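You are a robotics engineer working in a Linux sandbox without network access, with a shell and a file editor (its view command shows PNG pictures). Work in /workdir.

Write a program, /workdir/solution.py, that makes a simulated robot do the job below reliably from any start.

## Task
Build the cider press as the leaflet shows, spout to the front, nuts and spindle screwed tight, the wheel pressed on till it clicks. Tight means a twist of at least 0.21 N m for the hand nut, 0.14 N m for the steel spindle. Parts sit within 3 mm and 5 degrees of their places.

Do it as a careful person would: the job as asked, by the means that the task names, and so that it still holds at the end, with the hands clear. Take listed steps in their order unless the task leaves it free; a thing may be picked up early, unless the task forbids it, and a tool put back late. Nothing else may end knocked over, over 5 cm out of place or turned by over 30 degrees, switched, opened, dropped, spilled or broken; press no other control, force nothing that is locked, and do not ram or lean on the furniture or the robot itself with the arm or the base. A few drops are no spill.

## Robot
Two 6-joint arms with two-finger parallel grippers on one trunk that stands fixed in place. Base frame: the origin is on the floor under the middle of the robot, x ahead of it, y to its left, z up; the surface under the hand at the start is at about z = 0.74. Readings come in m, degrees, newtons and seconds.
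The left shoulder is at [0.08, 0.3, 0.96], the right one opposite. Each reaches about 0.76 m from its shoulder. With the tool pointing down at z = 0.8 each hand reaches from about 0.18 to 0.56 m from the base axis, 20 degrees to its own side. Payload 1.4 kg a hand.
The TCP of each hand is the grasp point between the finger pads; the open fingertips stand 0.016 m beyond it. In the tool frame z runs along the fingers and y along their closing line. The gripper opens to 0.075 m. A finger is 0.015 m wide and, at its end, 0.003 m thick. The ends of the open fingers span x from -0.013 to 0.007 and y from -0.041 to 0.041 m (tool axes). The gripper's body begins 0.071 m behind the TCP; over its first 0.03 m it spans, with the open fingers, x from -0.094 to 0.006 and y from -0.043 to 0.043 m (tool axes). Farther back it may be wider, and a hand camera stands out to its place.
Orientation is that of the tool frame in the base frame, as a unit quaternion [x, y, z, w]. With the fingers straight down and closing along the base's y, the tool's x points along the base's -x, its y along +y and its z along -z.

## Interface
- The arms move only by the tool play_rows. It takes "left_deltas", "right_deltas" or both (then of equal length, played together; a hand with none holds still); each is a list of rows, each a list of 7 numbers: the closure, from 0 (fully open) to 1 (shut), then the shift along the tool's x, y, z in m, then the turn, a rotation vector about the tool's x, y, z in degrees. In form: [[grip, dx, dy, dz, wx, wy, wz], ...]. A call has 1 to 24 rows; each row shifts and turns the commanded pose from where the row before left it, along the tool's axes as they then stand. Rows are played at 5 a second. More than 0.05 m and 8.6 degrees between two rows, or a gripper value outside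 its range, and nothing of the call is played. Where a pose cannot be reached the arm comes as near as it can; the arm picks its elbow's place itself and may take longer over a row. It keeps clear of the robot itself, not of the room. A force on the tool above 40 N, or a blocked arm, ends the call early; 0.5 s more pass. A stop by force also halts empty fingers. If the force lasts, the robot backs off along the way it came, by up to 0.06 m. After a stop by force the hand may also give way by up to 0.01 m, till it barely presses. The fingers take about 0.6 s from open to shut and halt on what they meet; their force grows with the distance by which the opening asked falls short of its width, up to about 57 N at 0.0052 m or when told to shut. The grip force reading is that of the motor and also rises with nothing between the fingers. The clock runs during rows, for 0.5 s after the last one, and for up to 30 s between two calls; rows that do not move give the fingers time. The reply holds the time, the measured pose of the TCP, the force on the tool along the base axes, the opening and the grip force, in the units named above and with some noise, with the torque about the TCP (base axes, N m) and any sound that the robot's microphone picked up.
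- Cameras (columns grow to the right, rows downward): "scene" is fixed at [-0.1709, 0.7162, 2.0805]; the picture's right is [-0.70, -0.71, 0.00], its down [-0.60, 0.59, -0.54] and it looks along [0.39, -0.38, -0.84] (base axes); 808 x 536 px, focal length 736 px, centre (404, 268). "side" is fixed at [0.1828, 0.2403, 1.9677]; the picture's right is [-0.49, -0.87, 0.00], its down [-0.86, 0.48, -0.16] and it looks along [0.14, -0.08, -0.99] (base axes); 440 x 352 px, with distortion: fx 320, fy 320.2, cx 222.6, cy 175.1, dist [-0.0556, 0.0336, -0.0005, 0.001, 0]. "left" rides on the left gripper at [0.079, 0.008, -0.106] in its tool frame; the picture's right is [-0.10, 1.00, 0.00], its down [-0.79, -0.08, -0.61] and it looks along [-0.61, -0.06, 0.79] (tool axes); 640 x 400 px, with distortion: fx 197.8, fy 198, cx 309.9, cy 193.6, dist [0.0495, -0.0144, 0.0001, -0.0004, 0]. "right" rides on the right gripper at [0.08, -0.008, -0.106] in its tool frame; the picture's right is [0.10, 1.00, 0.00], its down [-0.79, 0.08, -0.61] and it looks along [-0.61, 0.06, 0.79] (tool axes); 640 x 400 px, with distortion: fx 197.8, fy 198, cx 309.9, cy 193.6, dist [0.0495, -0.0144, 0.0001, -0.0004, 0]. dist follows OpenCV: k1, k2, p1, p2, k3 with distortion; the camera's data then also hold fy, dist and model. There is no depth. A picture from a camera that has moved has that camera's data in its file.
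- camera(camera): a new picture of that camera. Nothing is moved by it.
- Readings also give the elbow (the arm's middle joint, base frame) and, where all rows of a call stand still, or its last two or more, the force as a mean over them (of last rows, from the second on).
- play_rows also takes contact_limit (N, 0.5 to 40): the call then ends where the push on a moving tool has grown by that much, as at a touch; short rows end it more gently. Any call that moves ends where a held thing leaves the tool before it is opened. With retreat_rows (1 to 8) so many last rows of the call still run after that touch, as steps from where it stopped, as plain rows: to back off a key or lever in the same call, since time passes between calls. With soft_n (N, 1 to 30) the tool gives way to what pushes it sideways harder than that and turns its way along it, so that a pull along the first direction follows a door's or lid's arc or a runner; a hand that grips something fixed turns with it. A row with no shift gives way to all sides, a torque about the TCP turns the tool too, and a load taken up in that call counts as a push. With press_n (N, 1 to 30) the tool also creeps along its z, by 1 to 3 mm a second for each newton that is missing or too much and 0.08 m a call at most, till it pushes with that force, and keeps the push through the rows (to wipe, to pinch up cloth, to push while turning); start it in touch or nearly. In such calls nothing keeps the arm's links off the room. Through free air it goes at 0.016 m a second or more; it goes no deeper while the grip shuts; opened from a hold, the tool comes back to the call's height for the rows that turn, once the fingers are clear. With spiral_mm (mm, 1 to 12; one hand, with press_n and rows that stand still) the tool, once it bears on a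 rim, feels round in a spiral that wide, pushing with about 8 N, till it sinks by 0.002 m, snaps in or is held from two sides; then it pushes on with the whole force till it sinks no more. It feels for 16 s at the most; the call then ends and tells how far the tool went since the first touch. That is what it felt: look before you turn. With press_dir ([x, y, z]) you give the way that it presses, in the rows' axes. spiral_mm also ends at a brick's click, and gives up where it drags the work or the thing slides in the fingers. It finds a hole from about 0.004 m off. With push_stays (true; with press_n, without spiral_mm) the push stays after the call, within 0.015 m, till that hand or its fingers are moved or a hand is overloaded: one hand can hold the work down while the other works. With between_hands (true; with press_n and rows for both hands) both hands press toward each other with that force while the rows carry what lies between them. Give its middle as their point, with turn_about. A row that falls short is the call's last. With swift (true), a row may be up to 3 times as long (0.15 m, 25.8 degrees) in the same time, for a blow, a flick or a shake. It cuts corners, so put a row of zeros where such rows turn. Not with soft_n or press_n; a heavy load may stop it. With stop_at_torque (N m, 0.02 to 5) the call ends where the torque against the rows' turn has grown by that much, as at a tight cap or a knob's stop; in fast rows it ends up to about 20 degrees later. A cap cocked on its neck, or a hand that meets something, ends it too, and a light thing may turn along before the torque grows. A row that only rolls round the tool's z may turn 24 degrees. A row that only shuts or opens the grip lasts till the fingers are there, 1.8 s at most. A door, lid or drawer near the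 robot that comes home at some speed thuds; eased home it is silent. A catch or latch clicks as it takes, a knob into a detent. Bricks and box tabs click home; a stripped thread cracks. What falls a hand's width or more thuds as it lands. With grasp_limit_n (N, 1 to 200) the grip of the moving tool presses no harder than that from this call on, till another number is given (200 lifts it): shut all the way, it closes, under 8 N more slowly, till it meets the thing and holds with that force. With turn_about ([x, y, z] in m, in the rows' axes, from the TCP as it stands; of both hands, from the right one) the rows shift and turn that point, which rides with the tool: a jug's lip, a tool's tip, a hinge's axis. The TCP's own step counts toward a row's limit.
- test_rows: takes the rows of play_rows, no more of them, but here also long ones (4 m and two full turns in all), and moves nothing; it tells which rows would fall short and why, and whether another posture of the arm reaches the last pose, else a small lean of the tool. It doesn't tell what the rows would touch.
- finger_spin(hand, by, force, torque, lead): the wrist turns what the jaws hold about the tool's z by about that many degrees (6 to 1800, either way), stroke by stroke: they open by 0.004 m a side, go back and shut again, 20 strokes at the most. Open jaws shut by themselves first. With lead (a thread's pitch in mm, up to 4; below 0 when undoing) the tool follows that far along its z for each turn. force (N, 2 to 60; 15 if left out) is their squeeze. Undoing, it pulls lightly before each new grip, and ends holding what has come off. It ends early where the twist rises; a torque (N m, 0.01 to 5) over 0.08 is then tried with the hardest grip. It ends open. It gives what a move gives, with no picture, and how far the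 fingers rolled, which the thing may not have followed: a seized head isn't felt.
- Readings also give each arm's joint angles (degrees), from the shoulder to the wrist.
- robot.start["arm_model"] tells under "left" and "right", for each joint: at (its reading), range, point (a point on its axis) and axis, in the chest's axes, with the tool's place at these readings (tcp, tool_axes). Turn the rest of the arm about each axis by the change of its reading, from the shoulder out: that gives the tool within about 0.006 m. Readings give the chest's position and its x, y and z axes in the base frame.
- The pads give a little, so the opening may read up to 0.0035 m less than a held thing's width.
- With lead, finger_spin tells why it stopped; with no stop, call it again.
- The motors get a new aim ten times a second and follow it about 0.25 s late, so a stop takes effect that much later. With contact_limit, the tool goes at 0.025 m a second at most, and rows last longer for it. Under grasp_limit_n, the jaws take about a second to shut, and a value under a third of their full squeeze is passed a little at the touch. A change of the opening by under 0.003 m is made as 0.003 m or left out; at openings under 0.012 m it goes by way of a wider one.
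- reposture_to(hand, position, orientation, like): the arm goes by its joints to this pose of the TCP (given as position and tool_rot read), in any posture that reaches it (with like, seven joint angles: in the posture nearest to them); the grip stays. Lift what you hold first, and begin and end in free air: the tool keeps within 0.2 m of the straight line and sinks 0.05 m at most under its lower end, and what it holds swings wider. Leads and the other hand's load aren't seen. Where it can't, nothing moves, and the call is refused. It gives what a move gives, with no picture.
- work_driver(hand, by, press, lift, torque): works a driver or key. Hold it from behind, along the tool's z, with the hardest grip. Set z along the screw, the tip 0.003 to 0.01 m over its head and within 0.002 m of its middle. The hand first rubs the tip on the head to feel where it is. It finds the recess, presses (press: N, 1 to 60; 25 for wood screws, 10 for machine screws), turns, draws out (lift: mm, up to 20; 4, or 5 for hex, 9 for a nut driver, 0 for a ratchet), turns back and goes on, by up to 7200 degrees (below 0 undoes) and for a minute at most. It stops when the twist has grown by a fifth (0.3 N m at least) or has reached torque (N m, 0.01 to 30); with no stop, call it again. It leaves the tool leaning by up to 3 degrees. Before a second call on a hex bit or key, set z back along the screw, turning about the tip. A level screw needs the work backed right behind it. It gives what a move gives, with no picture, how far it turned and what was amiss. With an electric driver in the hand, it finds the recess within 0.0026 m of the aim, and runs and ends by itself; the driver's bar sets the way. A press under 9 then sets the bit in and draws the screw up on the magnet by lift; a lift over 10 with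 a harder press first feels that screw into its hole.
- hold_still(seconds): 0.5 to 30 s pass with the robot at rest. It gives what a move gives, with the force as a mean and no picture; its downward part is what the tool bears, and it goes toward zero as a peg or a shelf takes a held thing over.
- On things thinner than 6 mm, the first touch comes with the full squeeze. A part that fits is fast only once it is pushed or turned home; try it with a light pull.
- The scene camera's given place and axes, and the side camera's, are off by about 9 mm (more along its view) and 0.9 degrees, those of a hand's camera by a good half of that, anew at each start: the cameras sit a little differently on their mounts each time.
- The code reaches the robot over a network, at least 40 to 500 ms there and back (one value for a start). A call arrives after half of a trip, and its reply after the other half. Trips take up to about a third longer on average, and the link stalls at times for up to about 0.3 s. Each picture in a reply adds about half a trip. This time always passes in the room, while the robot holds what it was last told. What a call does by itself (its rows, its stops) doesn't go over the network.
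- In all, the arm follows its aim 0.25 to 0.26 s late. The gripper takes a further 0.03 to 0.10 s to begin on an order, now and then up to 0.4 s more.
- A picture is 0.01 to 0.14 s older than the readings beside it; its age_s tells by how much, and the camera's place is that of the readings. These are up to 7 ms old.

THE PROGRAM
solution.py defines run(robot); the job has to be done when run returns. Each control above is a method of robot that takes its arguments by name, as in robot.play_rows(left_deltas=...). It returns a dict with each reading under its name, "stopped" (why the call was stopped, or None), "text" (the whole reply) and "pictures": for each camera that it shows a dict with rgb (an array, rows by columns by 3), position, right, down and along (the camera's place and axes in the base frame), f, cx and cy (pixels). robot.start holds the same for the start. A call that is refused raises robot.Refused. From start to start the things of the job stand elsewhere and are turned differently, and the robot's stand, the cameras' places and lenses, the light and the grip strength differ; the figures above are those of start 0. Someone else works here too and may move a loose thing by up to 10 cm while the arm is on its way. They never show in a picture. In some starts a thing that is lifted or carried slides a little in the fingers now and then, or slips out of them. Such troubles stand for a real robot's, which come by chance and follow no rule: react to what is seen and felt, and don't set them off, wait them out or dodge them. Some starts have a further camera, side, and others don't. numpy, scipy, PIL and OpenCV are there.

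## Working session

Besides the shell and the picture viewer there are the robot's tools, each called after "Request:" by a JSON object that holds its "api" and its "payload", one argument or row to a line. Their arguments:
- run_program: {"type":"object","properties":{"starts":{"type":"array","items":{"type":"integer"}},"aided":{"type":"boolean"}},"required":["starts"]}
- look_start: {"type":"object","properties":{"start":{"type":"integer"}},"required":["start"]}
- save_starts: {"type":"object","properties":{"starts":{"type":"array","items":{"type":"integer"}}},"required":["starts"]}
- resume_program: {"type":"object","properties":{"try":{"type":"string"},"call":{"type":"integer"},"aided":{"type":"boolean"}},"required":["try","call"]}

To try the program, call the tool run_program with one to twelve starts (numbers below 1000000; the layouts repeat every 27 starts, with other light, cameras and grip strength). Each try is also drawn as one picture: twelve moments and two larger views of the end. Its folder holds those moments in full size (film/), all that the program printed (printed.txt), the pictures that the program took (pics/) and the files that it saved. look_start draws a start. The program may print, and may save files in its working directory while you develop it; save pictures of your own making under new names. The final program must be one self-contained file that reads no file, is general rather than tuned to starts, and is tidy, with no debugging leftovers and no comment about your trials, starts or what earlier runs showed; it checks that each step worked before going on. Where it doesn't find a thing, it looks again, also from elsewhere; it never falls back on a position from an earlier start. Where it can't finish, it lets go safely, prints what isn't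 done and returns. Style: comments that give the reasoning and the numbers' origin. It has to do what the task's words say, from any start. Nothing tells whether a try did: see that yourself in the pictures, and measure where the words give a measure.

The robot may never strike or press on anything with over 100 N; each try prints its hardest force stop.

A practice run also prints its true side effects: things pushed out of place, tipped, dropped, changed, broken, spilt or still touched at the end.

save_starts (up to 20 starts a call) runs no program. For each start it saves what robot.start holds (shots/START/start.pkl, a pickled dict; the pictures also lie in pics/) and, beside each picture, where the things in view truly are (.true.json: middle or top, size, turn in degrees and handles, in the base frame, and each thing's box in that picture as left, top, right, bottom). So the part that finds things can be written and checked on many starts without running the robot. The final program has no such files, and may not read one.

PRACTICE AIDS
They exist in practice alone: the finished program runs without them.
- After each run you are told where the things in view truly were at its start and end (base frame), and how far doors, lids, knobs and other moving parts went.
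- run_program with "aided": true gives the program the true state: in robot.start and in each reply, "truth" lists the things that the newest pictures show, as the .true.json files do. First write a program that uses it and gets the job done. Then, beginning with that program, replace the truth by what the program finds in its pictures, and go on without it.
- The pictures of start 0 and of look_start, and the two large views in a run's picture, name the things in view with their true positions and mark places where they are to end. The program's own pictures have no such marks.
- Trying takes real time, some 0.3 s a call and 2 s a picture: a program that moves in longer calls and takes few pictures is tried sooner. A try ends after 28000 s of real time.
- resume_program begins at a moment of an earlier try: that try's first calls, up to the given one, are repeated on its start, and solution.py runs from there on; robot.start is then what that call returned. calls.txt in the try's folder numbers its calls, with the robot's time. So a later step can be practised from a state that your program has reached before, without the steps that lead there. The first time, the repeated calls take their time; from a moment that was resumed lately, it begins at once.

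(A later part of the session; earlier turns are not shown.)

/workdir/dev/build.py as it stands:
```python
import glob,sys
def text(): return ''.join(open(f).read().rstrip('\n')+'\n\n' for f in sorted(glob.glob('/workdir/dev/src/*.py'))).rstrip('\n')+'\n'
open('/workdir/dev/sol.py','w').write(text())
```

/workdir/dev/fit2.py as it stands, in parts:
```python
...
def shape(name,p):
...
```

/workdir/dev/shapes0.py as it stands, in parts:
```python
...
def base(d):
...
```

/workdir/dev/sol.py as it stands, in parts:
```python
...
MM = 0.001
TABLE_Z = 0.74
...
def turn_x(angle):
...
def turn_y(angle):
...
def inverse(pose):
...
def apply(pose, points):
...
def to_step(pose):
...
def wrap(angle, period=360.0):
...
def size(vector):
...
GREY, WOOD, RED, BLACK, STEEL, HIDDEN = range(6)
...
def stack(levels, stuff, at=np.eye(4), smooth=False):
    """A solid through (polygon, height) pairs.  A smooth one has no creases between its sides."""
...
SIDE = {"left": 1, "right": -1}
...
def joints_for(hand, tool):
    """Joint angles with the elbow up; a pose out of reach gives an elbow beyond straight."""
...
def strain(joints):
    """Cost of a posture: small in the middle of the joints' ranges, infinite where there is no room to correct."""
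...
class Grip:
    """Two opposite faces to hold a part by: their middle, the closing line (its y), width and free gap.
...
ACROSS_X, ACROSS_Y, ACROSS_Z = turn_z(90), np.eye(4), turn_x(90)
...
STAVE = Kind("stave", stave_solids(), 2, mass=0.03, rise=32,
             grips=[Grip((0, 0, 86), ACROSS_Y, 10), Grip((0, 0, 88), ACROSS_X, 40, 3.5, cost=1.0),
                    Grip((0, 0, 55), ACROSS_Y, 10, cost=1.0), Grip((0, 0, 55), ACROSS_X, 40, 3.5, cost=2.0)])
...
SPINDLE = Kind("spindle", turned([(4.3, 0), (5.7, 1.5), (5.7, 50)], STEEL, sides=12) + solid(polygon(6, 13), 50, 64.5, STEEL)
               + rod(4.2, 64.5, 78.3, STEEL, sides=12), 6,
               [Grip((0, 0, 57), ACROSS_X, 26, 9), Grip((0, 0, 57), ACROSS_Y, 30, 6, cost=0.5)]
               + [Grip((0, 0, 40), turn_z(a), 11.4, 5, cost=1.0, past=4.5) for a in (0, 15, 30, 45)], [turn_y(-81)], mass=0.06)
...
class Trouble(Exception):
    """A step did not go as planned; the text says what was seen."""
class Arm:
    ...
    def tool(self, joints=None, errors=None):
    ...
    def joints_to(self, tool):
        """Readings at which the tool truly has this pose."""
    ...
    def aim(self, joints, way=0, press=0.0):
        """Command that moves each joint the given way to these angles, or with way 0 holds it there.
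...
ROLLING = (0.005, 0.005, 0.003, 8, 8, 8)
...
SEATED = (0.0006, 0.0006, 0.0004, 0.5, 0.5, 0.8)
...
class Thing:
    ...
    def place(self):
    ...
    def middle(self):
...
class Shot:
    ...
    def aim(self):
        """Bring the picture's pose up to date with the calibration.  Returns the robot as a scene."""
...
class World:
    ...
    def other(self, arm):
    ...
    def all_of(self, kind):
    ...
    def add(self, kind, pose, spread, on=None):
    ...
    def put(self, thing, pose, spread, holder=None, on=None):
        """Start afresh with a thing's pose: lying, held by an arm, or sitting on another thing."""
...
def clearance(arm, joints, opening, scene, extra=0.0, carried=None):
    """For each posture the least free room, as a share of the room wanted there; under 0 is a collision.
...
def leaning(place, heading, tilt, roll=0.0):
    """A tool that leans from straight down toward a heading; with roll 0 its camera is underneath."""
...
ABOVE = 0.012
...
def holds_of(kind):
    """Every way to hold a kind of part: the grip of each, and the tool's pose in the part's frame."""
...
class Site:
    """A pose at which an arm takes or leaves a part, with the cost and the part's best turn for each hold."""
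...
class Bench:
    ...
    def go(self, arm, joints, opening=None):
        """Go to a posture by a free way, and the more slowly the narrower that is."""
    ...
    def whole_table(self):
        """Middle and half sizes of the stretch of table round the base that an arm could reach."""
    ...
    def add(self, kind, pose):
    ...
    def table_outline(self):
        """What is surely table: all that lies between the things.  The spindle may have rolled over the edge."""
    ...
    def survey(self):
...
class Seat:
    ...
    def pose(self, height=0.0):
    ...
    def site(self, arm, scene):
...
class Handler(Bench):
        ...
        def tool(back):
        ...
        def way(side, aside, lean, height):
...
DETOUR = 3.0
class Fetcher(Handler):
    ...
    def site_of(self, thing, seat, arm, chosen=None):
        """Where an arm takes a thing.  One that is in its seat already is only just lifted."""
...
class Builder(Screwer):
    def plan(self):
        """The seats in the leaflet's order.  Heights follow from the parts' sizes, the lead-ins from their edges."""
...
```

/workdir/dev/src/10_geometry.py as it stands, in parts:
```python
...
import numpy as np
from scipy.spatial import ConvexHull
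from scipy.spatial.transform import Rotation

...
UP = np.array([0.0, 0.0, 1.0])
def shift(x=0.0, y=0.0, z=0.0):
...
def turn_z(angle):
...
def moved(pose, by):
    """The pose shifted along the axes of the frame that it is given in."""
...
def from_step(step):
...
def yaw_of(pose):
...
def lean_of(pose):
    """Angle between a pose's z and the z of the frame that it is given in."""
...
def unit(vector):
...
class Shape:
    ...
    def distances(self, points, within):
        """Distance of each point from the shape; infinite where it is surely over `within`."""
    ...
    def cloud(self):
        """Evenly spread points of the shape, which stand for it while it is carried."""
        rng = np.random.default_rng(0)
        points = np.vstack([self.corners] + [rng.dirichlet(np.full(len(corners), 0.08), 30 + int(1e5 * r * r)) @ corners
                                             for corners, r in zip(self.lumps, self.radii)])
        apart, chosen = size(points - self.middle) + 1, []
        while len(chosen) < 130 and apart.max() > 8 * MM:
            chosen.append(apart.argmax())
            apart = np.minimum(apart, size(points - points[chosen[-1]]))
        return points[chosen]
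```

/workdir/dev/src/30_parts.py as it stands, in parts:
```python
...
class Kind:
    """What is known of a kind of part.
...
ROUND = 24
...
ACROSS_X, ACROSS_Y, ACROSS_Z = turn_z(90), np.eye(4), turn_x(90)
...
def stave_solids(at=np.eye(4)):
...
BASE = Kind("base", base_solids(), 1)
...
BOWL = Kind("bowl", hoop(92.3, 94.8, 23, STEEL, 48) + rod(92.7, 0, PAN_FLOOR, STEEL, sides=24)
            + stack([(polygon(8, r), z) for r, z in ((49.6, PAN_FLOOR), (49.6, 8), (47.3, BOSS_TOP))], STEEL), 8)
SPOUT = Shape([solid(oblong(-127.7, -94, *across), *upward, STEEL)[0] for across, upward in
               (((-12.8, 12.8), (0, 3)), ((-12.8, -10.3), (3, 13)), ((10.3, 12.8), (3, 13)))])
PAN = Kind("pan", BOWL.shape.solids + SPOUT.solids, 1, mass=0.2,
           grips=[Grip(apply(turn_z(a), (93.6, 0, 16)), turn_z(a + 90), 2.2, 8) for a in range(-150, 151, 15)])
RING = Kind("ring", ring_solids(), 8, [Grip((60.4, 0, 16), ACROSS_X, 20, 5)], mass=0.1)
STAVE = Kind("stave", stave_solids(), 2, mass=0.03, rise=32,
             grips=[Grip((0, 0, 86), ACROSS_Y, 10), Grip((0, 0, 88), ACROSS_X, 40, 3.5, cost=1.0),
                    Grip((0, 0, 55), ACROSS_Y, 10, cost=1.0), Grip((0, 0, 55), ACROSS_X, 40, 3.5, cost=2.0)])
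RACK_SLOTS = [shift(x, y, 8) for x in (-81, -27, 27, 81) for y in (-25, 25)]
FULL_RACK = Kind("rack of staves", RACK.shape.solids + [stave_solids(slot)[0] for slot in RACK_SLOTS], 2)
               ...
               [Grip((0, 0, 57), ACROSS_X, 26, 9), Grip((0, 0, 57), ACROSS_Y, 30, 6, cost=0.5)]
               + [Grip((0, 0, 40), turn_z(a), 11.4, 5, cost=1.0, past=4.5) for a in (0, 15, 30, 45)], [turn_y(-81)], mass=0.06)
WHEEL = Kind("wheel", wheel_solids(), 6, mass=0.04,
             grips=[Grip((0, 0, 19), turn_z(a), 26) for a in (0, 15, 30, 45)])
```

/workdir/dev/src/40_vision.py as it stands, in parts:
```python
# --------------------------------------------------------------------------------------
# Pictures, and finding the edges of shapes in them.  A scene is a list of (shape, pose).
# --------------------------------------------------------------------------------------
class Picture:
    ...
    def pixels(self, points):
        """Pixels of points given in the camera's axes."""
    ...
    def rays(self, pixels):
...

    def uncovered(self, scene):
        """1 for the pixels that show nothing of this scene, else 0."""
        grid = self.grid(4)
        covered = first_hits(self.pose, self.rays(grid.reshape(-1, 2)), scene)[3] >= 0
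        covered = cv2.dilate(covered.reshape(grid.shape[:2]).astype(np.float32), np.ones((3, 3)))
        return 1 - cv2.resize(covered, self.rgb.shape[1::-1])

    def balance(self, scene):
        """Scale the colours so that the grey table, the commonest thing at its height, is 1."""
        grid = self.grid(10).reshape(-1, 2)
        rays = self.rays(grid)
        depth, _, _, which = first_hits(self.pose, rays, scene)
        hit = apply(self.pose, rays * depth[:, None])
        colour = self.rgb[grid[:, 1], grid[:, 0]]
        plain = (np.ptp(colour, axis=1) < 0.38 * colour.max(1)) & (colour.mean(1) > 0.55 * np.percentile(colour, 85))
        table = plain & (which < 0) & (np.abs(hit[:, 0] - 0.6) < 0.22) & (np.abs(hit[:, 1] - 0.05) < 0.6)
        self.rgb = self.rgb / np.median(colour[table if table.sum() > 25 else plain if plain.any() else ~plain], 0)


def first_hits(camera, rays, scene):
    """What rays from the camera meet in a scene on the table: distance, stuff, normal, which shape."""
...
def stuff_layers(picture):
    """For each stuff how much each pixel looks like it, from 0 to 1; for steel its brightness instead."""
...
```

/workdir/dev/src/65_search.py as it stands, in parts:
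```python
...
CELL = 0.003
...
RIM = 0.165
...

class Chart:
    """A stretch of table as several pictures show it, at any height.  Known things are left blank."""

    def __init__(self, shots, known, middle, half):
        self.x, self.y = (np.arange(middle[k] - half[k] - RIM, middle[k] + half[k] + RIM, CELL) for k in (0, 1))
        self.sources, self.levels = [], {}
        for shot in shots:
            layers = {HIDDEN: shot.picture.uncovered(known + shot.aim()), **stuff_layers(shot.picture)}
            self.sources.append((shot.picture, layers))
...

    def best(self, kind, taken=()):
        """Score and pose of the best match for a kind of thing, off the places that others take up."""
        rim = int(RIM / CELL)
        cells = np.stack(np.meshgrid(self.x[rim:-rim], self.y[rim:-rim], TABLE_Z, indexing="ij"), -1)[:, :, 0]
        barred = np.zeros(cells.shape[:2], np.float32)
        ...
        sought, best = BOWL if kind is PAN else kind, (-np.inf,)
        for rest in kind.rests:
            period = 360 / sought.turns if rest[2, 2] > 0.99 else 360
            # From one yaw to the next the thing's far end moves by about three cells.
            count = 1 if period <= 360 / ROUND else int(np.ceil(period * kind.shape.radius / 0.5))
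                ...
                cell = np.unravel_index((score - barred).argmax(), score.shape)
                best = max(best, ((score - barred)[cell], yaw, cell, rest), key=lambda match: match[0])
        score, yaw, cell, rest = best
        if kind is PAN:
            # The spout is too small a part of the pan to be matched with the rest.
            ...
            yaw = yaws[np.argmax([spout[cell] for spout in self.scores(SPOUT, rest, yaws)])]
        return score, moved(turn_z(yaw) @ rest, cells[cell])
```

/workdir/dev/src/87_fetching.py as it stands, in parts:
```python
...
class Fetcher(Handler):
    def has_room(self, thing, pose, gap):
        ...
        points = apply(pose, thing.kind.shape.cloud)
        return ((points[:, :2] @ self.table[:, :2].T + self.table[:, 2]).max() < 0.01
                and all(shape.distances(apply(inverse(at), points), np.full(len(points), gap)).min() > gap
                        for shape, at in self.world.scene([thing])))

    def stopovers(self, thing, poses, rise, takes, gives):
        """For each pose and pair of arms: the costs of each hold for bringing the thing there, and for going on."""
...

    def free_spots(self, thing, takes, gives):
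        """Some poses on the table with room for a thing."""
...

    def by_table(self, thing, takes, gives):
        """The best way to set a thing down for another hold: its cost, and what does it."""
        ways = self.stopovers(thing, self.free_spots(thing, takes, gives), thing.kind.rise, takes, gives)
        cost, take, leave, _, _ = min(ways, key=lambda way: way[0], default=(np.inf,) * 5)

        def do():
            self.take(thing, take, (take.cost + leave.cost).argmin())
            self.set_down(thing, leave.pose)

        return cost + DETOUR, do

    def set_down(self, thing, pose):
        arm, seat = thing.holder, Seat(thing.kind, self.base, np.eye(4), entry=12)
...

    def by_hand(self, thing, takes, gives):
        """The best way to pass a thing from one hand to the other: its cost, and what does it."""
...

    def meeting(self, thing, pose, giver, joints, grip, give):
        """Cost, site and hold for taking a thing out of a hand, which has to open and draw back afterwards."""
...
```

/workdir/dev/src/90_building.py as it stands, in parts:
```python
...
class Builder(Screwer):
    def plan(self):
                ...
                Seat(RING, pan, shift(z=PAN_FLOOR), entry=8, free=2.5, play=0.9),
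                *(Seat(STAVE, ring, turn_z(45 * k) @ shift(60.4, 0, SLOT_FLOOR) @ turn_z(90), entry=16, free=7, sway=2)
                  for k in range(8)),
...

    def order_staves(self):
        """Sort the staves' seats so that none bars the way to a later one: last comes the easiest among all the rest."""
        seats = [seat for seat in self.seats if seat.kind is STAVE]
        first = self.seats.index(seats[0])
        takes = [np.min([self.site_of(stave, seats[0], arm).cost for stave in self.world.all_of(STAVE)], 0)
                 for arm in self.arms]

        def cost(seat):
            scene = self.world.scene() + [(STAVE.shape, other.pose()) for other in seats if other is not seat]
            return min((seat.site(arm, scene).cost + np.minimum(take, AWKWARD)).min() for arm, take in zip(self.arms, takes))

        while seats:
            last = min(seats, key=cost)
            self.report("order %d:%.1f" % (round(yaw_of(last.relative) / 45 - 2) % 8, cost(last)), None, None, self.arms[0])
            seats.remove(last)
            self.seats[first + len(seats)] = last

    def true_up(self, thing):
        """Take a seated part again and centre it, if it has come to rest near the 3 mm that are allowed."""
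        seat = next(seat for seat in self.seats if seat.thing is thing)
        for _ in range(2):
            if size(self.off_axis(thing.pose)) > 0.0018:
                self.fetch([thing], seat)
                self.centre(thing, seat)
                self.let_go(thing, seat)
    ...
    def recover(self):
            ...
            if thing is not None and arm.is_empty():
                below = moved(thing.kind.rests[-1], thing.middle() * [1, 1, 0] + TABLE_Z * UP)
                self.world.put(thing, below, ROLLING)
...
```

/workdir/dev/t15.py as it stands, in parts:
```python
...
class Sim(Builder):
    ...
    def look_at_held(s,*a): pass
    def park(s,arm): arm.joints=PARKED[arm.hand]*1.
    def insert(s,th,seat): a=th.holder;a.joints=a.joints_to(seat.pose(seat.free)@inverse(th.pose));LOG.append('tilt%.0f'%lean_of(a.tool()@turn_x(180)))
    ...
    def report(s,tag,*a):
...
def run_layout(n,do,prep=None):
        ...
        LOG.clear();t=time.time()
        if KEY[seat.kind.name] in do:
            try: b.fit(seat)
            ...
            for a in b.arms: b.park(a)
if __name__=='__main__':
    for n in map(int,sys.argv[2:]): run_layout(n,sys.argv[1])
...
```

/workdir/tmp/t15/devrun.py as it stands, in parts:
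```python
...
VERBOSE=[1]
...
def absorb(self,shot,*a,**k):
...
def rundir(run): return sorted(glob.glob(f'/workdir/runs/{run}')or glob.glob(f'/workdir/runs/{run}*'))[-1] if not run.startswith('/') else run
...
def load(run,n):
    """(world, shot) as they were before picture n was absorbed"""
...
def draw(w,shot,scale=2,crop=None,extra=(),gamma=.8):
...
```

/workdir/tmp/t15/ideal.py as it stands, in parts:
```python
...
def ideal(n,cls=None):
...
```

```bash
cd /workdir/dev; cat > t26.py <<'E'
from t15 import *
def prep(n):
    b=ideal(n,Sim);w=b.world;b.table=b.table_outline();b.seats=b.plan()
    for seat in b.seats[:2]:
        th=w.all_of(seat.kind)[0];w.put(th,seat.pose(),SEATED);th.seated=True
    return b
for n in (2,8,10):
    b=prep(n);S=b.seats[2:10];print(n,b.base.pose[:2,3])
    for free,z,past,gap in ((7,98,3.5,3),(7,98,5,3),(7,99,3.5,3),(7,99,5,3),(7,100,5,3),(9,96,3.5,3),(9,97,3.5,3),(9,97,5,3),(9,97,7,3),(9,98,5,3),(9,98,7,3)):
        STAVE.grips=[Grip((0,0,z),ACROSS_X,40,gap,past=past)];holds_of.cache_clear();out=[]
        for s in S: s.free=free*MM;s.rise=s.entry-s.free+ABOVE
        for k,present in ((0,()),(0,(1,7)),(7,(0,)),(1,(0,))):
            scene=b.world.scene()+[(STAVE.shape,S[j].pose()) for j in present]
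            c=[S[k].site(a,scene).cost for a in b.arms];i=np.argmin([x.min() for x in c]);h=c[i].argmin()
            out.append('%s%4.1f/%3d%s'%('LR'[i],c[i].min(),180-abs(wrap(h//2*3)),'u'if (h%2==0)==(wrap(h//2*3)>0) else 'o'))
        print('  ',free,z,past,gap,' '.join(out))
E
python t26.py
```

```text
2 [0.6 0.1]
   7 98 3.5 3 L 0.7/ 51u L 1.5/ 57u L 1.5/ 57u L 4.2/ 51o
   7 98 5 3 L 0.9/ 54u L 1.4/ 48u L 1.4/ 48u L 6.7/ 48o
   7 99 3.5 3 L 0.7/ 51u L 1.2/ 63u L 1.2/ 63u L 2.7/ 66u
   7 99 5 3 L 0.9/ 54u L 1.0/ 54u L 1.0/ 54u L 4.0/ 63u
   7 100 5 3 L 0.9/ 54u L 0.9/ 54u L 0.9/ 54u L 2.3/ 66u
   9 96 3.5 3 L 0.9/ 54u L 1.5/ 57u L 1.5/ 57u L 4.1/ 51o
   9 97 3.5 3 L 0.8/ 51u L 1.2/ 63u L 1.2/ 63u L 2.6/ 66u
   9 97 5 3 L 0.9/ 54u L 1.0/ 54u L 1.0/ 54u L 3.9/ 63u
   9 97 7 3 L 0.9/ 54u L 1.8/ 45u L 1.9/ 48u L inf/180o
   9 98 5 3 L 0.9/ 54u L 0.9/ 54u L 0.9/ 54u L 2.3/ 66u
   9 98 7 3 L 0.9/ 54u L 1.0/ 51u L 1.0/ 51u R 2.8/ 78u
8 [0.65 0.05]
   7 98 3.5 3 L 1.3/ 69u L 2.9/ 60u L 2.8/ 60u L inf/180o
   7 98 5 3 L 1.3/ 69u L inf/180o L inf/180o L inf/180o
   7 99 3.5 3 L 1.3/ 69u L 1.7/ 63u L 1.7/ 63u R 8.5/ 69u
   7 99 5 3 L 1.3/ 69u L 2.9/ 63u L 2.8/ 60u L inf/180o
   7 100 5 3 L 1.3/ 69u L 1.6/ 63u L 1.5/ 63u R 3.8/ 75u
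   9 96 3.5 3 L 1.2/ 69u L 2.8/ 60u L 2.7/ 60u L inf/180o
   9 97 3.5 3 L 1.2/ 69u L 1.7/ 63u L 1.6/ 63u R 8.1/ 69u
   9 97 5 3 L 1.3/ 69u L 2.8/ 60u L 2.8/ 60u L inf/180o
   9 97 7 3 L 1.3/ 69u L inf/180o L inf/180o L inf/180o
   9 98 5 3 L 1.3/ 69u L 1.6/ 63u L 1.5/ 63u R 3.7/ 75u
   9 98 7 3 L 1.3/ 69u L 2.6/ 63u L 2.6/ 63u R 3.1/ 78u
10 [ 0.64 -0.  ]
   7 98 3.5 3 R 1.4/ 75u R 5.8/ 63u L 4.6/ 63u R 3.9/ 63u
   7 98 5 3 R 1.4/ 75u L inf/180o L inf/180o L inf/180o
   7 99 3.5 3 R 1.4/ 75u R 2.8/ 66u L 2.5/ 66u R 2.3/ 66u
   7 99 5 3 R 1.4/ 75u R 6.3/ 63u L 4.6/ 63u R 3.8/ 63u
   7 100 5 3 R 1.4/ 75u R 2.4/ 69u L 2.2/ 66u R 2.0/ 66u
   9 96 3.5 3 R 1.4/ 75u R 5.6/ 63u L 4.5/ 63u R 3.9/ 63u
   9 97 3.5 3 R 1.4/ 75u R 2.7/ 66u L 2.5/ 66u R 2.3/ 66u
   9 97 5 3 R 1.4/ 75u R 6.0/ 63u L 4.5/ 63u R 3.7/ 63u
   9 97 7 3 R 1.5/ 75u L inf/180o L inf/180o L inf/180o
   9 98 5 3 R 1.4/ 75u R 2.4/ 69u L 2.2/ 66u R 2.0/ 66u
   9 98 7 3 R 1.5/ 75u R 2.7/ 78u L 2.7/ 78u R 2.7/ 78u
```

```bash
cd /workdir/dev; cat > ed.py <<'E'
def sub(f,a,b,n=1):
    s=open('/workdir/dev/src/'+f).read();assert s.count(a)>=1,(f,a);assert n==0 or s.count(a)==1,('many',f,a);open('/workdir/dev/src/'+f,'w').write(s.replace(a,b))
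def between(f,a,z,b):
    """replace from a up to (not including) z"""
    s=open('/workdir/dev/src/'+f).read();i=s.index(a);j=len(s) if z is None else s.index(z,i+1);open('/workdir/dev/src/'+f,'w').write(s[:i]+b+s[j:])
E
python - <<'E'
from ed import *
between('30_parts.py','STAVE = Kind(','RACK_SLOTS','''# A stave that goes in beside others is held so high up that the fingers pass over them.
STAVE = Kind("stave", stave_solids(), 2, mass=0.03, rise=32,
             grips=[Grip((0, 0, z), ACROSS_Y, 10, cost=cost) for z, cost in ((86, 0), (93, 0.8), (55, 1))]
             + [Grip((0, 0, 88), ACROSS_X, 40, 3.5, cost=1), Grip((0, 0, 55), ACROSS_X, 40, 3.5, cost=2),
                Grip((0, 0, 99), ACROSS_X, 40, 3, cost=2.5, past=3.5)])
''')
sub('90_building.py','entry=16, free=7','entry=16, free=8')
between('90_building.py','    def order_staves','    def true_up','''    def order_staves(self):
        """Sort the staves' seats so that none bars the way to a later one, and give each the stave that suits it.

        The order is found from its end: last comes the seat that is easiest with all the others filled.
        """
        seats, staves = [seat for seat in self.seats if seat.kind is STAVE], self.world.all_of(STAVE)
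        first, table = self.seats.index(seats[0]), []
        takes = np.array([[self.site_of(stave, seats[0], arm).cost for arm in self.arms] for stave in staves])

        def costs(seat):
            scene = self.world.scene() + [(STAVE.shape, other.pose()) for other in seats if other is not seat]
            gives = np.array([seat.site(arm, scene).cost for arm in self.arms])
            return np.minimum((takes + gives).min((1, 2)), min(gives.min(), 100) + 3 * DETOUR)

        while seats:
            row, last = min(((costs(seat), seat) for seat in seats), key=lambda pair: pair[0].mean())
            seats.remove(last)
            self.seats[first + len(seats)] = last
            table.insert(0, row)
        for k, chosen in zip(*linear_sum_assignment(np.square(table))):
            self.seats[first + k].thing = staves[chosen]
            self.report("%d:%.1f" % (round(yaw_of(self.seats[first + k].relative) / 45 - 2) % 8, table[k][chosen]), None, None, self.arms[0])

''')
sub('10_geometry.py','from scipy.spatial import ConvexHull\n','from scipy.optimize import linear_sum_assignment\nfrom scipy.spatial import ConvexHull\n')
E
python build.py; sed -i 's/^        if KEY\[seat.kind.name\] in do:/        if KEY[seat.kind.name] in do:/' t15.py
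(OMP_NUM_THREADS=1 python t15.py rs 2 7 9 13 > ../tmp/a1.txt 2>&1 & OMP_NUM_THREADS=1 python t15.py rs 8 10 14 5 > ../tmp/a2.txt 2>&1; wait); cat ../tmp/a1.txt ../tmp/a2.txt | sed 's/dstave://g; s/ [0-9]s;  /;/g'
```

```text
 2 [0.6 0.1]   dring:1.1 L0 tilt42 7:3.7 0:4.2 1:2.7 2:1.2 4:3.5 5:0.9 3:1.6 6:2.9 11s;   3.7 L3 tilt66; 4.2 L5 tilt51; 2.7 L1 tilt39; 1.2 L0 tilt51; 3.5 R3 tilt54; 0.9 L0 tilt42; 1.6 R0 tilt54; 2.9 R0 tilt48 1s;
 7 [0.55 0.15]   dring:0.7 L0 tilt36 7:2.8 0:3.3 2:1.3 1:0.9 5:0.6 4:0.7 6:0.9 3:1.4 13s;   2.8 L3 tilt48; 3.3 L5 tilt36; 1.3 L0 tilt36; 0.9 L0 tilt36; 0.6 L0 tilt30; 0.7 L0 tilt24; 0.9 L0 tilt42; 1.4 R0 tilt54 1s;
 9 [0.55 0.1 ]   dring:0.9 L0 tilt36 2:1.6 7:3.3 0:4.2 1:1.1 5:2.7 4:1.4 3:1.2 6:1.6 15s;   1.6 L0 tilt60; 3.3 L3 tilt57; 4.2 L5 tilt48; 1.1 L0 tilt36; 2.7 R3 tilt45; 1.4 R0 tilt48; 1.2 R0 tilt45; 1.6 R0 tilt42 1s;
 13 [0.59 0.2 ]   dring:inf hook:tilt:45:cost:5.6 dring:0.8 L0 tilt36 7:3.8 0:3.7 1:2.0 6:0.9 4:1.5 2:2.5 3:1.0 5:4.1 11s;   3.8 L3 tilt69; 3.7 L5 tilt42; 2.0 L0 tilt36; 0.9 L0 tilt42; 1.5 L0 tilt33; 1.1 L0 tilt51; 0.9 L0 tilt42; 1.5 L0 tilt57 1s;
rss 150

 8 [0.65 0.05]   dring:inf hook:tilt:41:cost:4.9 dring:1.2 L0 tilt42 7:10.9 0:9.0 1:6.8 3:3.3 6:2.7 2:1.2 4:3.9 5:1.9 11s;   inf by_hand:inf by_table:7.1 R0 3.6 L3 tilt66 10s;   9.0 by_hand:inf R5 tilt78; 6.8 R5 tilt75; 3.3 L0 tilt69; 2.3 L0 tilt66; 1.2 L0 tilt54; 3.9 R5 tilt54; 1.9 L0 tilt57 0s;
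 10 [ 0.64 -0.  ]   dring:2.9 L0 tilt48 7:11.1 2:2.6 0:5.3 1:5.1 3:2.5 6:2.6 4:3.5 5:2.2; inf by_hand:18.8 R4 L3 tilt63; 2.6 L0 tilt69; 5.3 R5 tilt69; 5.1 R5 tilt66; 2.5 R0 tilt45; 2.6 R0 tilt45; 3.5 R5 tilt48; 3.4 R5 tilt45 0s;
 14 [0.65 0.05]   dring:2.7 L0 tilt48 0:4.0 7:5.9 3:9.8 1:6.9 2:2.8 6:6.6 4:3.9 5:3.6; 4.0 L3 tilt69; 5.9 L5 tilt69; 12.3 by_hand:10.5 R0 L2 tilt72 10s;   6.9 R5 tilt72; 2.8 L1 tilt69; 3.1 R0 tilt51; 3.9 R5 tilt54; 3.6 R5 tilt48 0s;
 5 [0.59 0.  ]   dring:1.6 L0 tilt45 7:3.9 2:1.8 0:4.7 1:4.6 4:2.7 5:2.6 3:1.4 6:1.2 10s;   3.9 L3 tilt69; 1.8 L0 tilt66; 4.7 R5 tilt63; 4.6 R5 tilt57; 2.7 R3 tilt45; 3.2 R5 tilt36; 1.3 R0 tilt39; 1.1 R0 tilt42 0s;
rss 140
```

```bash
cd /workdir/dev; python - <<'E'
from ed import *
between('87_fetching.py','    def by_hand','    def meeting','''    def offers(self, thing, take, give):
        """Promising ways to hold a thing out to the other hand: a rough cost, the hold, and the posture."""
        (grips, holds), giver, count = holds_of(thing.kind), take.arm, 60
        seconds = self.rng.permutation(np.argsort(give.cost)[:min(np.isfinite(give.cost).sum(), 150)])[:60]
        wanted = (thing.kind.alike[self.rng.integers(thing.kind.turns, size=(2, len(seconds)))] @ holds[seconds]).reshape(-1, 4, 4)
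        body, scene = (-0.02, 0, -0.08, 1), self.world.scene([thing])
        for grip, _ in itertools.product(thing.kind.grips, range(5)):
            first = np.where(grips == grip, take.cost + self.rng.uniform(0, 3, len(holds)), np.inf).argmin()
            if grips[first] is grip and np.isfinite(take.cost[first]):
                tools = leaning(self.rng.uniform((0.3, -0.1, 0.98), (0.44, 0.1, 1.12), (count, 3)),
                                -SIDE[giver.hand] * self.rng.uniform(10, 100, count), self.rng.uniform(30, 110, count),
                                self.rng.uniform(-110, 110, count))
                joints, carried = giver.joints_to(tools), (thing.kind.shape, inverse(holds[first]))
                # The hands' bodies need room, and the part's weight should not swing it between the pads.
                crowded = 12 * np.exp(-(size(wanted @ body - holds[first] @ body) / 0.1) ** 2)
                others = strain(joints_for(give.arm.hand, (tools @ carried[1])[:, None] @ wanted))
                lever = np.cross(apply(carried[1], thing.kind.shape.middle), tools[:, 2, :3])[:, 1]
                own = take.cost[first] + strain(joints) + 150 * thing.kind.mass * np.abs(lever)
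                rough = own + (others + crowded + np.tile(give.cost[seconds], 2)).min(1)
                k = rough.argmin()
                if np.isfinite(rough[k]) and clearance(giver, joints[[k]], grip.width, scene, 0.02, carried)[0] > 1:
                    yield rough[k], own[k], take, first, joints[k], give

    def by_hand(self, thing, takes, gives):
        """The best way to pass a thing from one hand to the other: its cost, and what does it."""
        kind, (grips, holds), best = thing.kind, holds_of(thing.kind), (np.inf,)
        offers = [offer for take in takes for give in gives if take.arm is not give.arm
                  for offer in self.offers(thing, take, give)]
        for _, own, take, first, joints, give in sorted(offers, key=lambda offer: offer[0])[:40]:
            pose = take.arm.tool(joints) @ inverse(holds[first])
            if own + give.cost.min() < best[0]:
                cost = own + self.meeting(thing, pose, take.arm, joints, grips[first], give)[0]
                best = min(best, (cost, take, first, pose, give), key=lambda way: way[0])

        def do():
            _, take, first, pose, give = best
            giver = take.arm
            self.take(thing, take, first)
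            turn = kind.alike[size(to_step(thing.pose @ kind.alike @ holds[first])[:, 3:]).argmin()]
            self.park(give.arm)
            self.go(giver, giver.joints_to(pose @ inverse(thing.pose @ turn)))
            self.look_at_held(thing)
            cost, retake, second = self.meeting(thing, thing.place(), giver, giver.joints, giver.grip, give)
            if not np.isfinite(cost):
                raise Trouble(f"the other hand cannot get at the {kind.name}")
            self.take(thing, retake, second)

        return best[0] + DETOUR, do

''')
between('87_fetching.py','    def stopovers','    def free_spots','')
between('87_fetching.py','    def by_table','        def do():','''    def by_table(self, thing, takes, gives):
        """The best way to set a thing down for another hold: its cost, and what does it."""
        kind, scene, ways = thing.kind, self.world.scene([thing]), [(np.inf, None, None)]
        for pose in self.free_spots(thing, takes, gives):
            leaves = [Site(take.arm, kind, pose, kind.rise, scene, np.isfinite(take.cost)) for take in takes]
            if any(np.isfinite(leave.cost.min()) for leave in leaves):
                onward = min((Site(give.arm, kind, pose, kind.rise, scene, np.isfinite(give.cost)).cost + give.cost).min()
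                             for give in gives)
                ways += [((take.cost + leave.cost).min() + onward, take, leave) for take, leave in zip(takes, leaves)]
        cost, take, leave = min(ways, key=lambda way: way[0])

''')
sub('30_parts.py','STAVE = Kind("stave", stave_solids(), 2, mass=0.03, rise=32,','STAVE = Kind("stave", stave_solids(), 2, rests=[turn_x(90)], mass=0.03, rise=32,')
sub('30_parts.py','STAVE = Kind("stave", stave_solids(), 2, rests=[turn_x(90)], mass','STAVE = Kind("stave", stave_solids(), 2, rests=[turn_x(90)], mass')
E
python build.py
(OMP_NUM_THREADS=1 python t15.py rs 8 10 14 > ../tmp/a1.txt 2>&1 & OMP_NUM_THREADS=1 python t15.py b 0 1 2 3 4 5 6 7 8 9 10 > ../tmp/a2.txt 2>&1; wait); cat ../tmp/a1.txt ../tmp/a2.txt | sed 's/dstave://g; s/ [0-9]s;  /;/g'
```

```text
 8 [0.65 0.05]   dring:inf hook:tilt:41:cost:4.9 dring:1.2 L0 tilt42 7:10.9 0:9.0 1:6.8 3:3.3 6:2.7 2:1.2 4:3.9 5:1.9 10s;   inf by_hand:10.9 R4 L3 tilt63; 9.0 by_hand:10.8 R5 tilt78; 6.8 R5 tilt75; 3.3 L0 tilt69; 2.3 L0 tilt66; 1.2 L0 tilt54; 3.9 R5 tilt54; 1.9 L0 tilt57 0s;
 10 [ 0.64 -0.  ]   dring:2.9 L0 tilt48 7:11.1 2:2.6 0:5.3 1:5.1 3:2.5 6:2.6 4:3.5 5:2.2; inf by_hand:11.9 R4 L5 tilt72; 2.6 L0 tilt69; 5.3 R5 tilt69; 5.1 R5 tilt66; 2.5 R0 tilt45; 2.6 R0 tilt45; 3.5 R5 tilt48; 3.4 R5 tilt45 0s;
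 14 [0.65 0.05]   dring:2.7 L0 tilt48 0:4.0 7:5.9 3:9.8 1:6.9 2:2.8 6:6.6 4:3.9 5:3.6; 4.0 L3 tilt69; 5.9 L5 tilt69; 12.3 by_hand:8.6 R1 L2 tilt69; 6.9 R5 tilt72; 2.8 L1 tilt69; 3.1 R0 tilt51; 3.9 R5 tilt54; 3.6 R5 tilt48 0s;
rss 139

 0 [0.49 0.1 ]   dbeam:1.2 L0 tilt24 1s;
 1 [0.49 0.15]   dbeam:1.1 L0 tilt24 1s;
 2 [0.6 0.1]   dbeam:inf by_hand:7.3 L0 R7 tilt90 3s;
 3 [0.49 0.05]   dbeam:1.7 L0 tilt36 1s;
 4 [0.59 0.05]   dbeam:inf by_hand:8.2 L4 R8 tilt90 3s;
 5 [0.59 0.  ]   dbeam:inf by_hand:7.7 L0 R8 tilt90 3s;
 6 [0.59 0.1 ]   dbeam:inf by_hand:7.3 L0 R7 tilt90 3s;
 7 [0.55 0.15]   dbeam:inf by_hand:7.4 L0 R7 tilt90 3s;
 8 [0.65 0.05]   dbeam:inf by_hand:7.3 L0 R7 tilt90 3s;
 9 [0.55 0.1 ]   dbeam:10.8 by_hand:8.0 L2 R1 tilt66 4s;
 10 [ 0.64 -0.  ]   dbeam:inf by_hand:7.4 R0 L7 tilt90 3s;
rss 123
```

```bash
cd /workdir/dev; python - <<'E'
from ed import *
sub('65_search.py','''class Chart:''','''def propped(shape, pose, scene):
    """A lying shape that pokes into other things, tipped up about its far end till it rests on them."""
    points = apply(pose, shape.cloud)
    inside = gaps_to(points, scene, 0.001) < -0.001
    if inside.any():
        end = points[size(points - points[inside].mean(0)).argmax()]
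        axis = unit(np.cross(points[inside].mean(0) - end, UP))
        for angle in range(2, 50, 2):
            tipping = shift(*end) @ from_step(np.r_[0, 0, 0, angle * axis]) @ shift(*-end)
            if gaps_to(apply(tipping, points), scene, 0.001).min() > -0.001:
                return tipping @ pose
    return pose


class Chart:''')
sub('10_geometry.py','''        return points[chosen]
''','''        return points[chosen]


def gaps_to(points, scene, within):
    """Distance of each point from the nearest shape of a scene, which is a list of (shape, pose)."""
    return np.min([shape.distances(apply(inverse(pose), points), np.full(len(points), within)) for shape, pose in scene], 0)
''')
sub('40_vision.py','  A scene is a list of (shape, pose).','')
sub('87_fetching.py','''        return ((points[:, :2] @ self.table[:, :2].T + self.table[:, 2]).max() < 0.01
                and all(shape.distances(apply(inverse(at), points), np.full(len(points), gap)).min() > gap
                        for shape, at in self.world.scene([thing])))''','''        return ((points[:, :2] @ self.table[:, :2].T + self.table[:, 2]).max() < 0.01
                and gaps_to(points, self.world.scene([thing]), gap).min() > gap)''')
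sub('65_search.py','''        return score, moved(turn_z(yaw) @ rest, cells[cell])''','''        pose = moved(turn_z(yaw) @ rest, cells[cell])
        return score, propped(kind.shape, pose, taken) if kind is SPINDLE else pose''')
E
python build.py; cat > t27.py <<'E'
from devrun import *
VERBOSE[0]=0
run=sys.argv[1];b=pickle.load(open(rundir(run)+'/snap/survey.pkl','rb'));w=b.world;last=b.arms[0].robot
ns=[int(os.path.basename(f)[:4]) for f in sorted(glob.glob(rundir(run)+'/st/*.pkl'))];shots=[]
for n in ns:
    if n<=last:
        _,s=load(run,n);s.arm=w.arms[s.arm.hand=='right'];shots.append(s)
sp=w.things.pop();print(sp.kind.name,sp.middle().round(3),lean_of(sp.pose))
for s in shots: w.absorb(s)
ch=Chart(shots,w.scene(),*b.whole_table());sc,pose=ch.best(SPINDLE,w.scene());b.add(SPINDLE,pose);sp=w.things[-1]
d=lambda:print((sp.middle()*1e3).round(),'tilt %.0f head %.0f'%(lean_of(sp.pose),np.degrees(np.arctan2(*sp.pose[1::-1,2]))),'%d/%d'%(sp.match*100,sp.points))
print(sc,b.base.pose[:3,3].round(3));d()
for s in shots:
    w.absorb(s)
    if sp.points: print(s.n,end=' ');d()
best=sorted(shots,key=lambda s:size(s.picture.pose[:3,3]-sp.middle()))[:4];ims=[]
for s in best:
    s.aim();u=s.picture.pixels(apply(inverse(s.picture.pose),sp.middle()));u=np.clip(u,[40,40],[600,360])
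    ims.append(draw(w,s,5,(int(u[0])-40,int(u[1])-40,int(u[0])+40,int(u[1])+40)))
cv2.imwrite('/workdir/tmp/a.png',np.hstack(ims))
E
python t27.py 035_start15
```

```text
spindle [ 0.41 -0.1   0.75] 87.97766067700489
0.40080133 [0.49 0.05 0.74]
[ 403. -111.  751.] tilt 81 head -19 0/0
10 [ 404. -102.  749.] tilt 81 head -18 55/29
13 [ 404. -103.  748.] tilt 85 head -13 71/21
20 [ 405. -103.  748.] tilt 85 head -13 41/31
23 [ 405. -103.  748.] tilt 85 head -13 54/24
26 [ 405. -103.  748.] tilt 85 head -13 61/18
40 [ 405. -103.  746.] tilt 88 head -20 58/43
44 [ 405. -101.  748.] tilt 90 head -23 52/75
48 [ 405. -101.  748.] tilt 90 head -23 47/46
55 [ 405. -101.  748.] tilt 90 head -23 42/40
58 [ 405. -101.  748.] tilt 90 head -24 46/43
61 [ 405. -101.  748.] tilt 90 head -24 61/44
64 [ 405. -101.  748.] tilt 90 head -23 49/59
67 [ 405. -101.  748.] tilt 90 head -23 32/89
70 [ 406. -101.  748.] tilt 90 head -23 48/43
```

View /workdir/tmp/a.png

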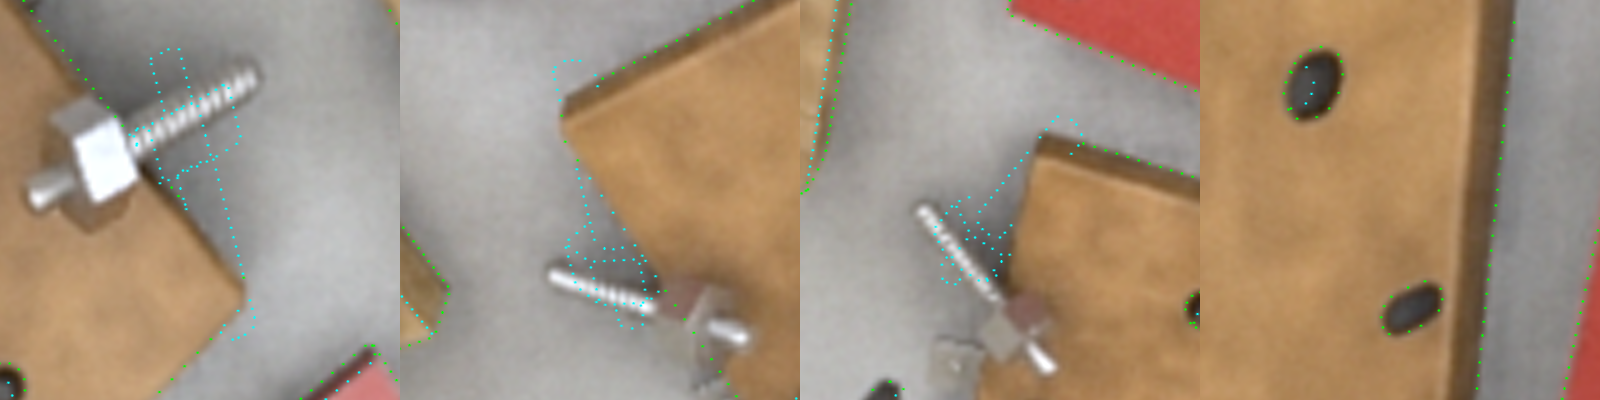

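```bash
cd /workdir/dev; python - <<'E'
from ed import *
between('40_vision.py','    def uncovered','    def balance','''    def uncovered(self, scene):
        """1 for the pixels that show nothing of this scene, or something else in front of its wood, else 0."""
        grid = self.grid(4)
        _, stuff, _, which = first_hits(self.pose, self.rays(grid.reshape(-1, 2)), scene)

        def spread(mask):
            grown = cv2.dilate(mask.reshape(grid.shape[:2]).astype(np.float32), np.ones((3, 3)))
            return cv2.resize(grown, self.rgb.shape[1::-1])

        strange = (1 - spread(stuff != WOOD)) * (1 - stuff_layers(self)[WOOD])
        strange = cv2.dilate(cv2.erode(strange, np.ones((3, 3))), np.ones((13, 13)))
        return np.maximum(1 - spread(which >= 0), strange * (1 - spread(stuff == HIDDEN)))

''')
sub('30_parts.py','[turn_y(-81)], mass=0.06)','\n               turn_y(np.array([-81, -68, -56])), mass=0.06)')
sub('30_parts.py','for a in (0, 15, 30, 45)], \n','for a in (0, 15, 30, 45)],\n')
sub('87_fetching.py','thing.kind.rests[-1]','thing.kind.rests[0]')
sub('90_building.py','thing.kind.rests[-1]','thing.kind.rests[0]')
sub('65_search.py','''                best = max(best, ((score - barred)[cell], yaw, cell, rest), key=lambda match: match[0])
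''','''                best = max(best, ((score - barred)[cell], yaw, cell, rest), key=lambda match: match[0])
            if kind is SPINDLE: print("rest", lean_of(rest), best[:2], cells[best[2]]) if 1 else 0
''')
sub('65_search.py','''        for rest in kind.rests:
''','''        for rest in kind.rests:
            if kind is SPINDLE: best = (-np.inf,)
''')
E
python build.py; for s in 15 1 2 7; do python t27.py 035_start$s | head -5; done
```

```text
spindle [ 0.41 -0.1   0.75] 87.97766067700489
rest 81.0 (np.float32(0.39983213), np.float64(248.27586206896552)) [ 0.42 -0.14  0.74]
rest 68.0 (np.float32(0.45882225), np.float64(99.3103448275862)) [0.69 0.2  0.74]
rest 56.0 (np.float32(0.56077033), np.float64(248.27586206896552)) [ 0.42 -0.13  0.74]
0.56077033 [0.49 0.05 0.74]
spindle [ 0.42 -0.43  0.75] 82.31321848147333
rest 81.0 (np.float32(0.40066177), np.float64(335.17241379310343)) [ 0.45 -0.44  0.74]
rest 68.0 (np.float32(0.42589435), np.float64(0.0)) [0.2  0.37 0.74]
rest 56.0 (np.float32(0.5034099), np.float64(223.44827586206895)) [0.7  0.47 0.74]
0.5034099 [0.49 0.15 0.74]
spindle [ 0.38 -0.37  0.74] 76.7359736487505
rest 81.0 (np.float32(0.5869449), np.float64(186.20689655172413)) [ 0.34 -0.37  0.74]
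rest 68.0 (np.float32(0.6190926), np.float64(198.6206896551724)) [ 0.34 -0.38  0.74]
rest 56.0 (np.float32(0.60361314), np.float64(198.6206896551724)) [ 0.34 -0.37  0.74]
0.60361314 [0.58 0.1  0.74]
spindle [ 0.49 -0.41  0.75] 82.66415126403474
rest 81.0 (np.float32(0.3956677), np.float64(285.51724137931035)) [ 0.5  -0.45  0.74]
rest 68.0 (np.float32(0.42205316), np.float64(111.72413793103448)) [0.76 0.33 0.74]
rest 56.0 (np.float32(0.49813968), np.float64(223.44827586206895)) [0.74 0.48 0.74]
0.49813968 [0.53 0.15 0.74]
```

```bash
cd /workdir/dev; python - <<'E'
from ed import *
between('65_search.py','    def best(self',None,'''    def ranking(self, kind, known):
        """Poses at which a kind of thing may lie, the best match first, off the places that known things take up."""
        rim = int(RIM / CELL)
        cells = np.stack(np.meshgrid(self.x, self.y, TABLE_Z, indexing="ij"), -1)[:, :, 0]
        props = gaps_to(cells.reshape(-1, 3) + 0.005 * UP, known, 0.01).reshape(cells.shape[:2]) < 0.01
        cells, sought, scores, poses = cells[rim:-rim, rim:-rim], BOWL if kind is PAN else kind, [], []
        for rest in kind.rests:
            period = 360 / sought.turns if rest[2, 2] > 0.99 else 360
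            # From one yaw to the next the thing's far end moves by about three cells.
            count = 1 if period <= 360 / ROUND else int(np.ceil(period * kind.shape.radius / 0.5))
            yaws = np.arange(count) * period / count
            for yaw, score in zip(yaws, self.scores(sought.shape, rest, yaws)):
                poses.append(turn_z(yaw) @ rest)
                if kind is SPINDLE and rest is not kind.rests[0]:
                    # It can lean so steeply only with its collar on something.
                    i, j = np.round(apply(poses[-1], kind.grips[0].pose[:3, 3])[:2] / CELL).astype(int)
                    score = score - ~props[rim + i:i - rim, rim + j:j - rim]
                scores.append(score)
        left, which = np.max(scores, 0), np.argmax(scores, 0)
        middles = cells + apply(np.array(poses), [kind.shape.middle])[which, 0] * [1, 1, 0]
        for shape, pose in known:
            left -= (np.abs(apply(inverse(pose), middles) - shape.middle) < 0.7 * shape.half)[..., :2].all(-1) \\
                * (size(middles - apply(pose, shape.middle)) < shape.radius + 0.03) * (shape is not BASE.shape)
        while True:
            cell = np.unravel_index(left.argmax(), left.shape)
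            pose = poses[which[cell]]
            if kind is PAN:
                # The spout is too small a part of the pan to be matched with the rest.
                yaws = np.arange(0, 360, 3)
                pose = turn_z(yaws[np.argmax([spout[cell] for spout in self.scores(SPOUT, kind.rests[0], yaws)])])
            pose = moved(pose, cells[cell])
            yield left[cell], propped(kind.shape, pose, known) if kind is SPINDLE else pose
            left = left - (size(middles - middles[cell]) < 0.012 + 0.1 * kind.shape.radius)
''')
sub('30_parts.py','turn_y(np.array([-81, -68, -56]))','turn_y(np.array([-81, -56]))')
E
python build.py; cat > t27.py <<'E'
from devrun import *
import copy
VERBOSE[0]=0
def survey_of(run):
    b=pickle.load(open(rundir(run)+'/snap/survey.pkl','rb'));w=b.world;last=b.arms[0].robot
    ns=[int(os.path.basename(f)[:4]) for f in sorted(glob.glob(rundir(run)+'/st/*.pkl'))];shots=[]
    for n in ns:
        if n<=last:
            _,s=load(run,n);s.arm=w.arms[s.arm.hand=='right'];shots.append(s)
    return b,w,shots
if __name__=='__main__':
  for run in sys.argv[1:]:
    b,w,shots=survey_of(run)
    sp=w.things.pop();print(run,sp.kind.name,sp.middle().round(3),lean_of(sp.pose))
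    for s in shots: w.absorb(s)
    t=time.time();ch=Chart(shots,w.scene(),*b.whole_table());R=list(itertools.islice(ch.ranking(SPINDLE,w.scene()),6));print('t %.0f'%(time.time()-t));w.things.append(sp)
    for sc,pose in R:
        t=time.time();w.put(sp,pose,ROLLING);m=[]
        for s in shots+shots:
            w.absorb(s,sp);m.append((sp.match,sp.points))
        m=np.array(m[len(shots):]);print('  %.2f'%sc,(apply(pose,sp.kind.shape.middle)*1e3).round(),'%.0f'%lean_of(pose),'->',(sp.middle()*1e3).round(),'%.0f'%lean_of(sp.pose),'share %.2f pts %d'%(m[:,0]@m[:,1]/(m[:,1].sum()+1),m[:,1].sum()),'t %.0f'%(time.time()-t))
E
(OMP_NUM_THREADS=1 python t27.py 035_start{15,1,2} > ../tmp/a1.txt 2>&1 & OMP_NUM_THREADS=1 python t27.py 035_start{7,9,13} > ../tmp/a2.txt 2>&1; wait); cat ../tmp/a1.txt ../tmp/a2.txt
```

```text
035_start15 spindle [ 0.41 -0.1   0.75] 87.97766067700489
t 3
  0.56 [ 429. -102.  767.] 54 -> [ 433. -101.  766.] 52 share 0.76 pts 836 t 1
  0.45 [639. 353. 766.] 56 -> [636. 348. 769.] 56 share 0.48 pts 811 t 1
  0.43 [638. 330. 766.] 56 -> [647. 324. 762.] 72 share 0.51 pts 861 t 1
  0.38 [670. 393. 751.] 81 -> [665. 392. 748.] 88 share 0.63 pts 468 t 1
  0.38 [654. 347. 766.] 56 -> [659. 348. 767.] 65 share 0.57 pts 773 t 1
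  0.38 [ 402. -101.  762.] 97 -> [ 402. -104.  760.] 99 share 0.49 pts 755 t 1
035_start1 spindle [ 0.42 -0.43  0.75] 82.31321848147333
t 3
  0.40 [ 420. -428.  751.] 81 -> [ 423. -427.  750.] 81 share 0.81 pts 144 t 1
  0.39 [ 401. -403.  751.] 81 -> [ 407. -400.  751.] 88 share 0.38 pts 226 t 1
  0.35 [165. 373. 751.] 81 -> [163. 381. 756.] 69 share 0.31 pts 424 t 1
  0.35 [ 400. -429.  751.] 81 -> [ 398. -431.  752.] 77 share 0.21 pts 133 t 1
  0.34 [ 280. -170.  766.] 56 -> [ 279. -163.  767.] 50 share 0.27 pts 196 t 1
  0.34 [309.  72. 766.] 56 -> [306.  71. 763.] 60 share 0.27 pts 918 t 1
035_start2 spindle [ 0.38 -0.37  0.74] 76.7359736487505
t 3
  0.59 [ 376. -365.  751.] 81 -> [ 377. -366.  747.] 77 share 0.83 pts 214 t 1
  0.49 [ 410. -354.  751.] 81 -> [ 412. -357.  752.] 99 share 0.71 pts 168 t 1
  0.48 [378. -69. 785.] 12 -> [372. -68. 788.] 7 share 0.25 pts 740 t 1
  0.42 [ 403. -374.  751.] 81 -> [ 407. -376.  749.] 88 share 0.48 pts 144 t 1
  0.38 [ 384. -378.  751.] 81 -> [ 379. -371.  742.] 65 share 0.52 pts 119 t 1
  0.38 [ 370. -272.  766.] 56 -> [ 377. -285.  768.] 60 share 0.38 pts 127 t 1
035_start7 spindle [ 0.49 -0.41  0.75] 82.66415126403474
t 3
  0.43 [ 325. -192.  766.] 56 -> [ 326. -191.  766.] 50 share 0.47 pts 145 t 1
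  0.40 [711. 448. 766.] 56 -> [703. 450. 765.] 63 share 0.47 pts 554 t 1
  0.40 [ 489. -408.  751.] 81 -> [ 490. -408.  751.] 80 share 0.44 pts 247 t 1
  0.37 [ 337. -144.  766.] 56 -> [ 339. -141.  767.] 52 share 0.32 pts 113 t 1
  0.36 [ 508. -410.  751.] 81 -> [ 511. -412.  751.] 82 share 0.86 pts 204 t 1
  0.36 [ 496. -382.  751.] 81 -> [ 496. -380.  751.] 82 share 0.34 pts 279 t 1
035_start9 spindle [ 0.44 -0.4   0.75] 83.25928570744753
t 3
  0.40 [ 426. -394.  751.] 81 -> [ 438. -395.  751.] 83 share 0.77 pts 320 t 1
  0.39 [ 498. -299.  766.] 56 -> [ 495. -295.  763.] 56 share 0.47 pts 122 t 1
  0.38 [ 432. -379.  751.] 81 -> [ 440. -394.  750.] 78 share 0.79 pts 301 t 1
  0.37 [ 467. -361.  751.] 81 -> [ 463. -360.  752.] 85 share 0.51 pts 284 t 1
  0.35 [744. 395. 768.] 60 -> [745. 393. 767.] 68 share 0.47 pts 595 t 1
  0.35 [744. 412. 767.] 58 -> [746. 406. 767.] 79 share 0.45 pts 549 t 1
035_start13 spindle [ 0.53 -0.18  0.75] 83.64711490595752
t 3
  0.40 [ 388. -218.  766.] 56 -> [ 388. -218.  766.] 56 share 0.26 pts 86 t 1
  0.38 [ 370. -141.  783.] 18 -> [ 373. -141.  783.] 15 share 0.30 pts 161 t 1
  0.38 [ 525. -187.  751.] 81 -> [ 528. -184.  750.] 82 share 0.84 pts 426 t 1
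  0.37 [402. -52. 766.] 56 -> [402. -50. 765.] 50 share 0.41 pts 98 t 1
  0.37 [389. -25. 766.] 56 -> [397. -27. 764.] 64 share 0.30 pts 222 t 1
  0.37 [814. 268. 751.] 81 -> [817. 253. 754.] 88 share 0.52 pts 785 t 1
```

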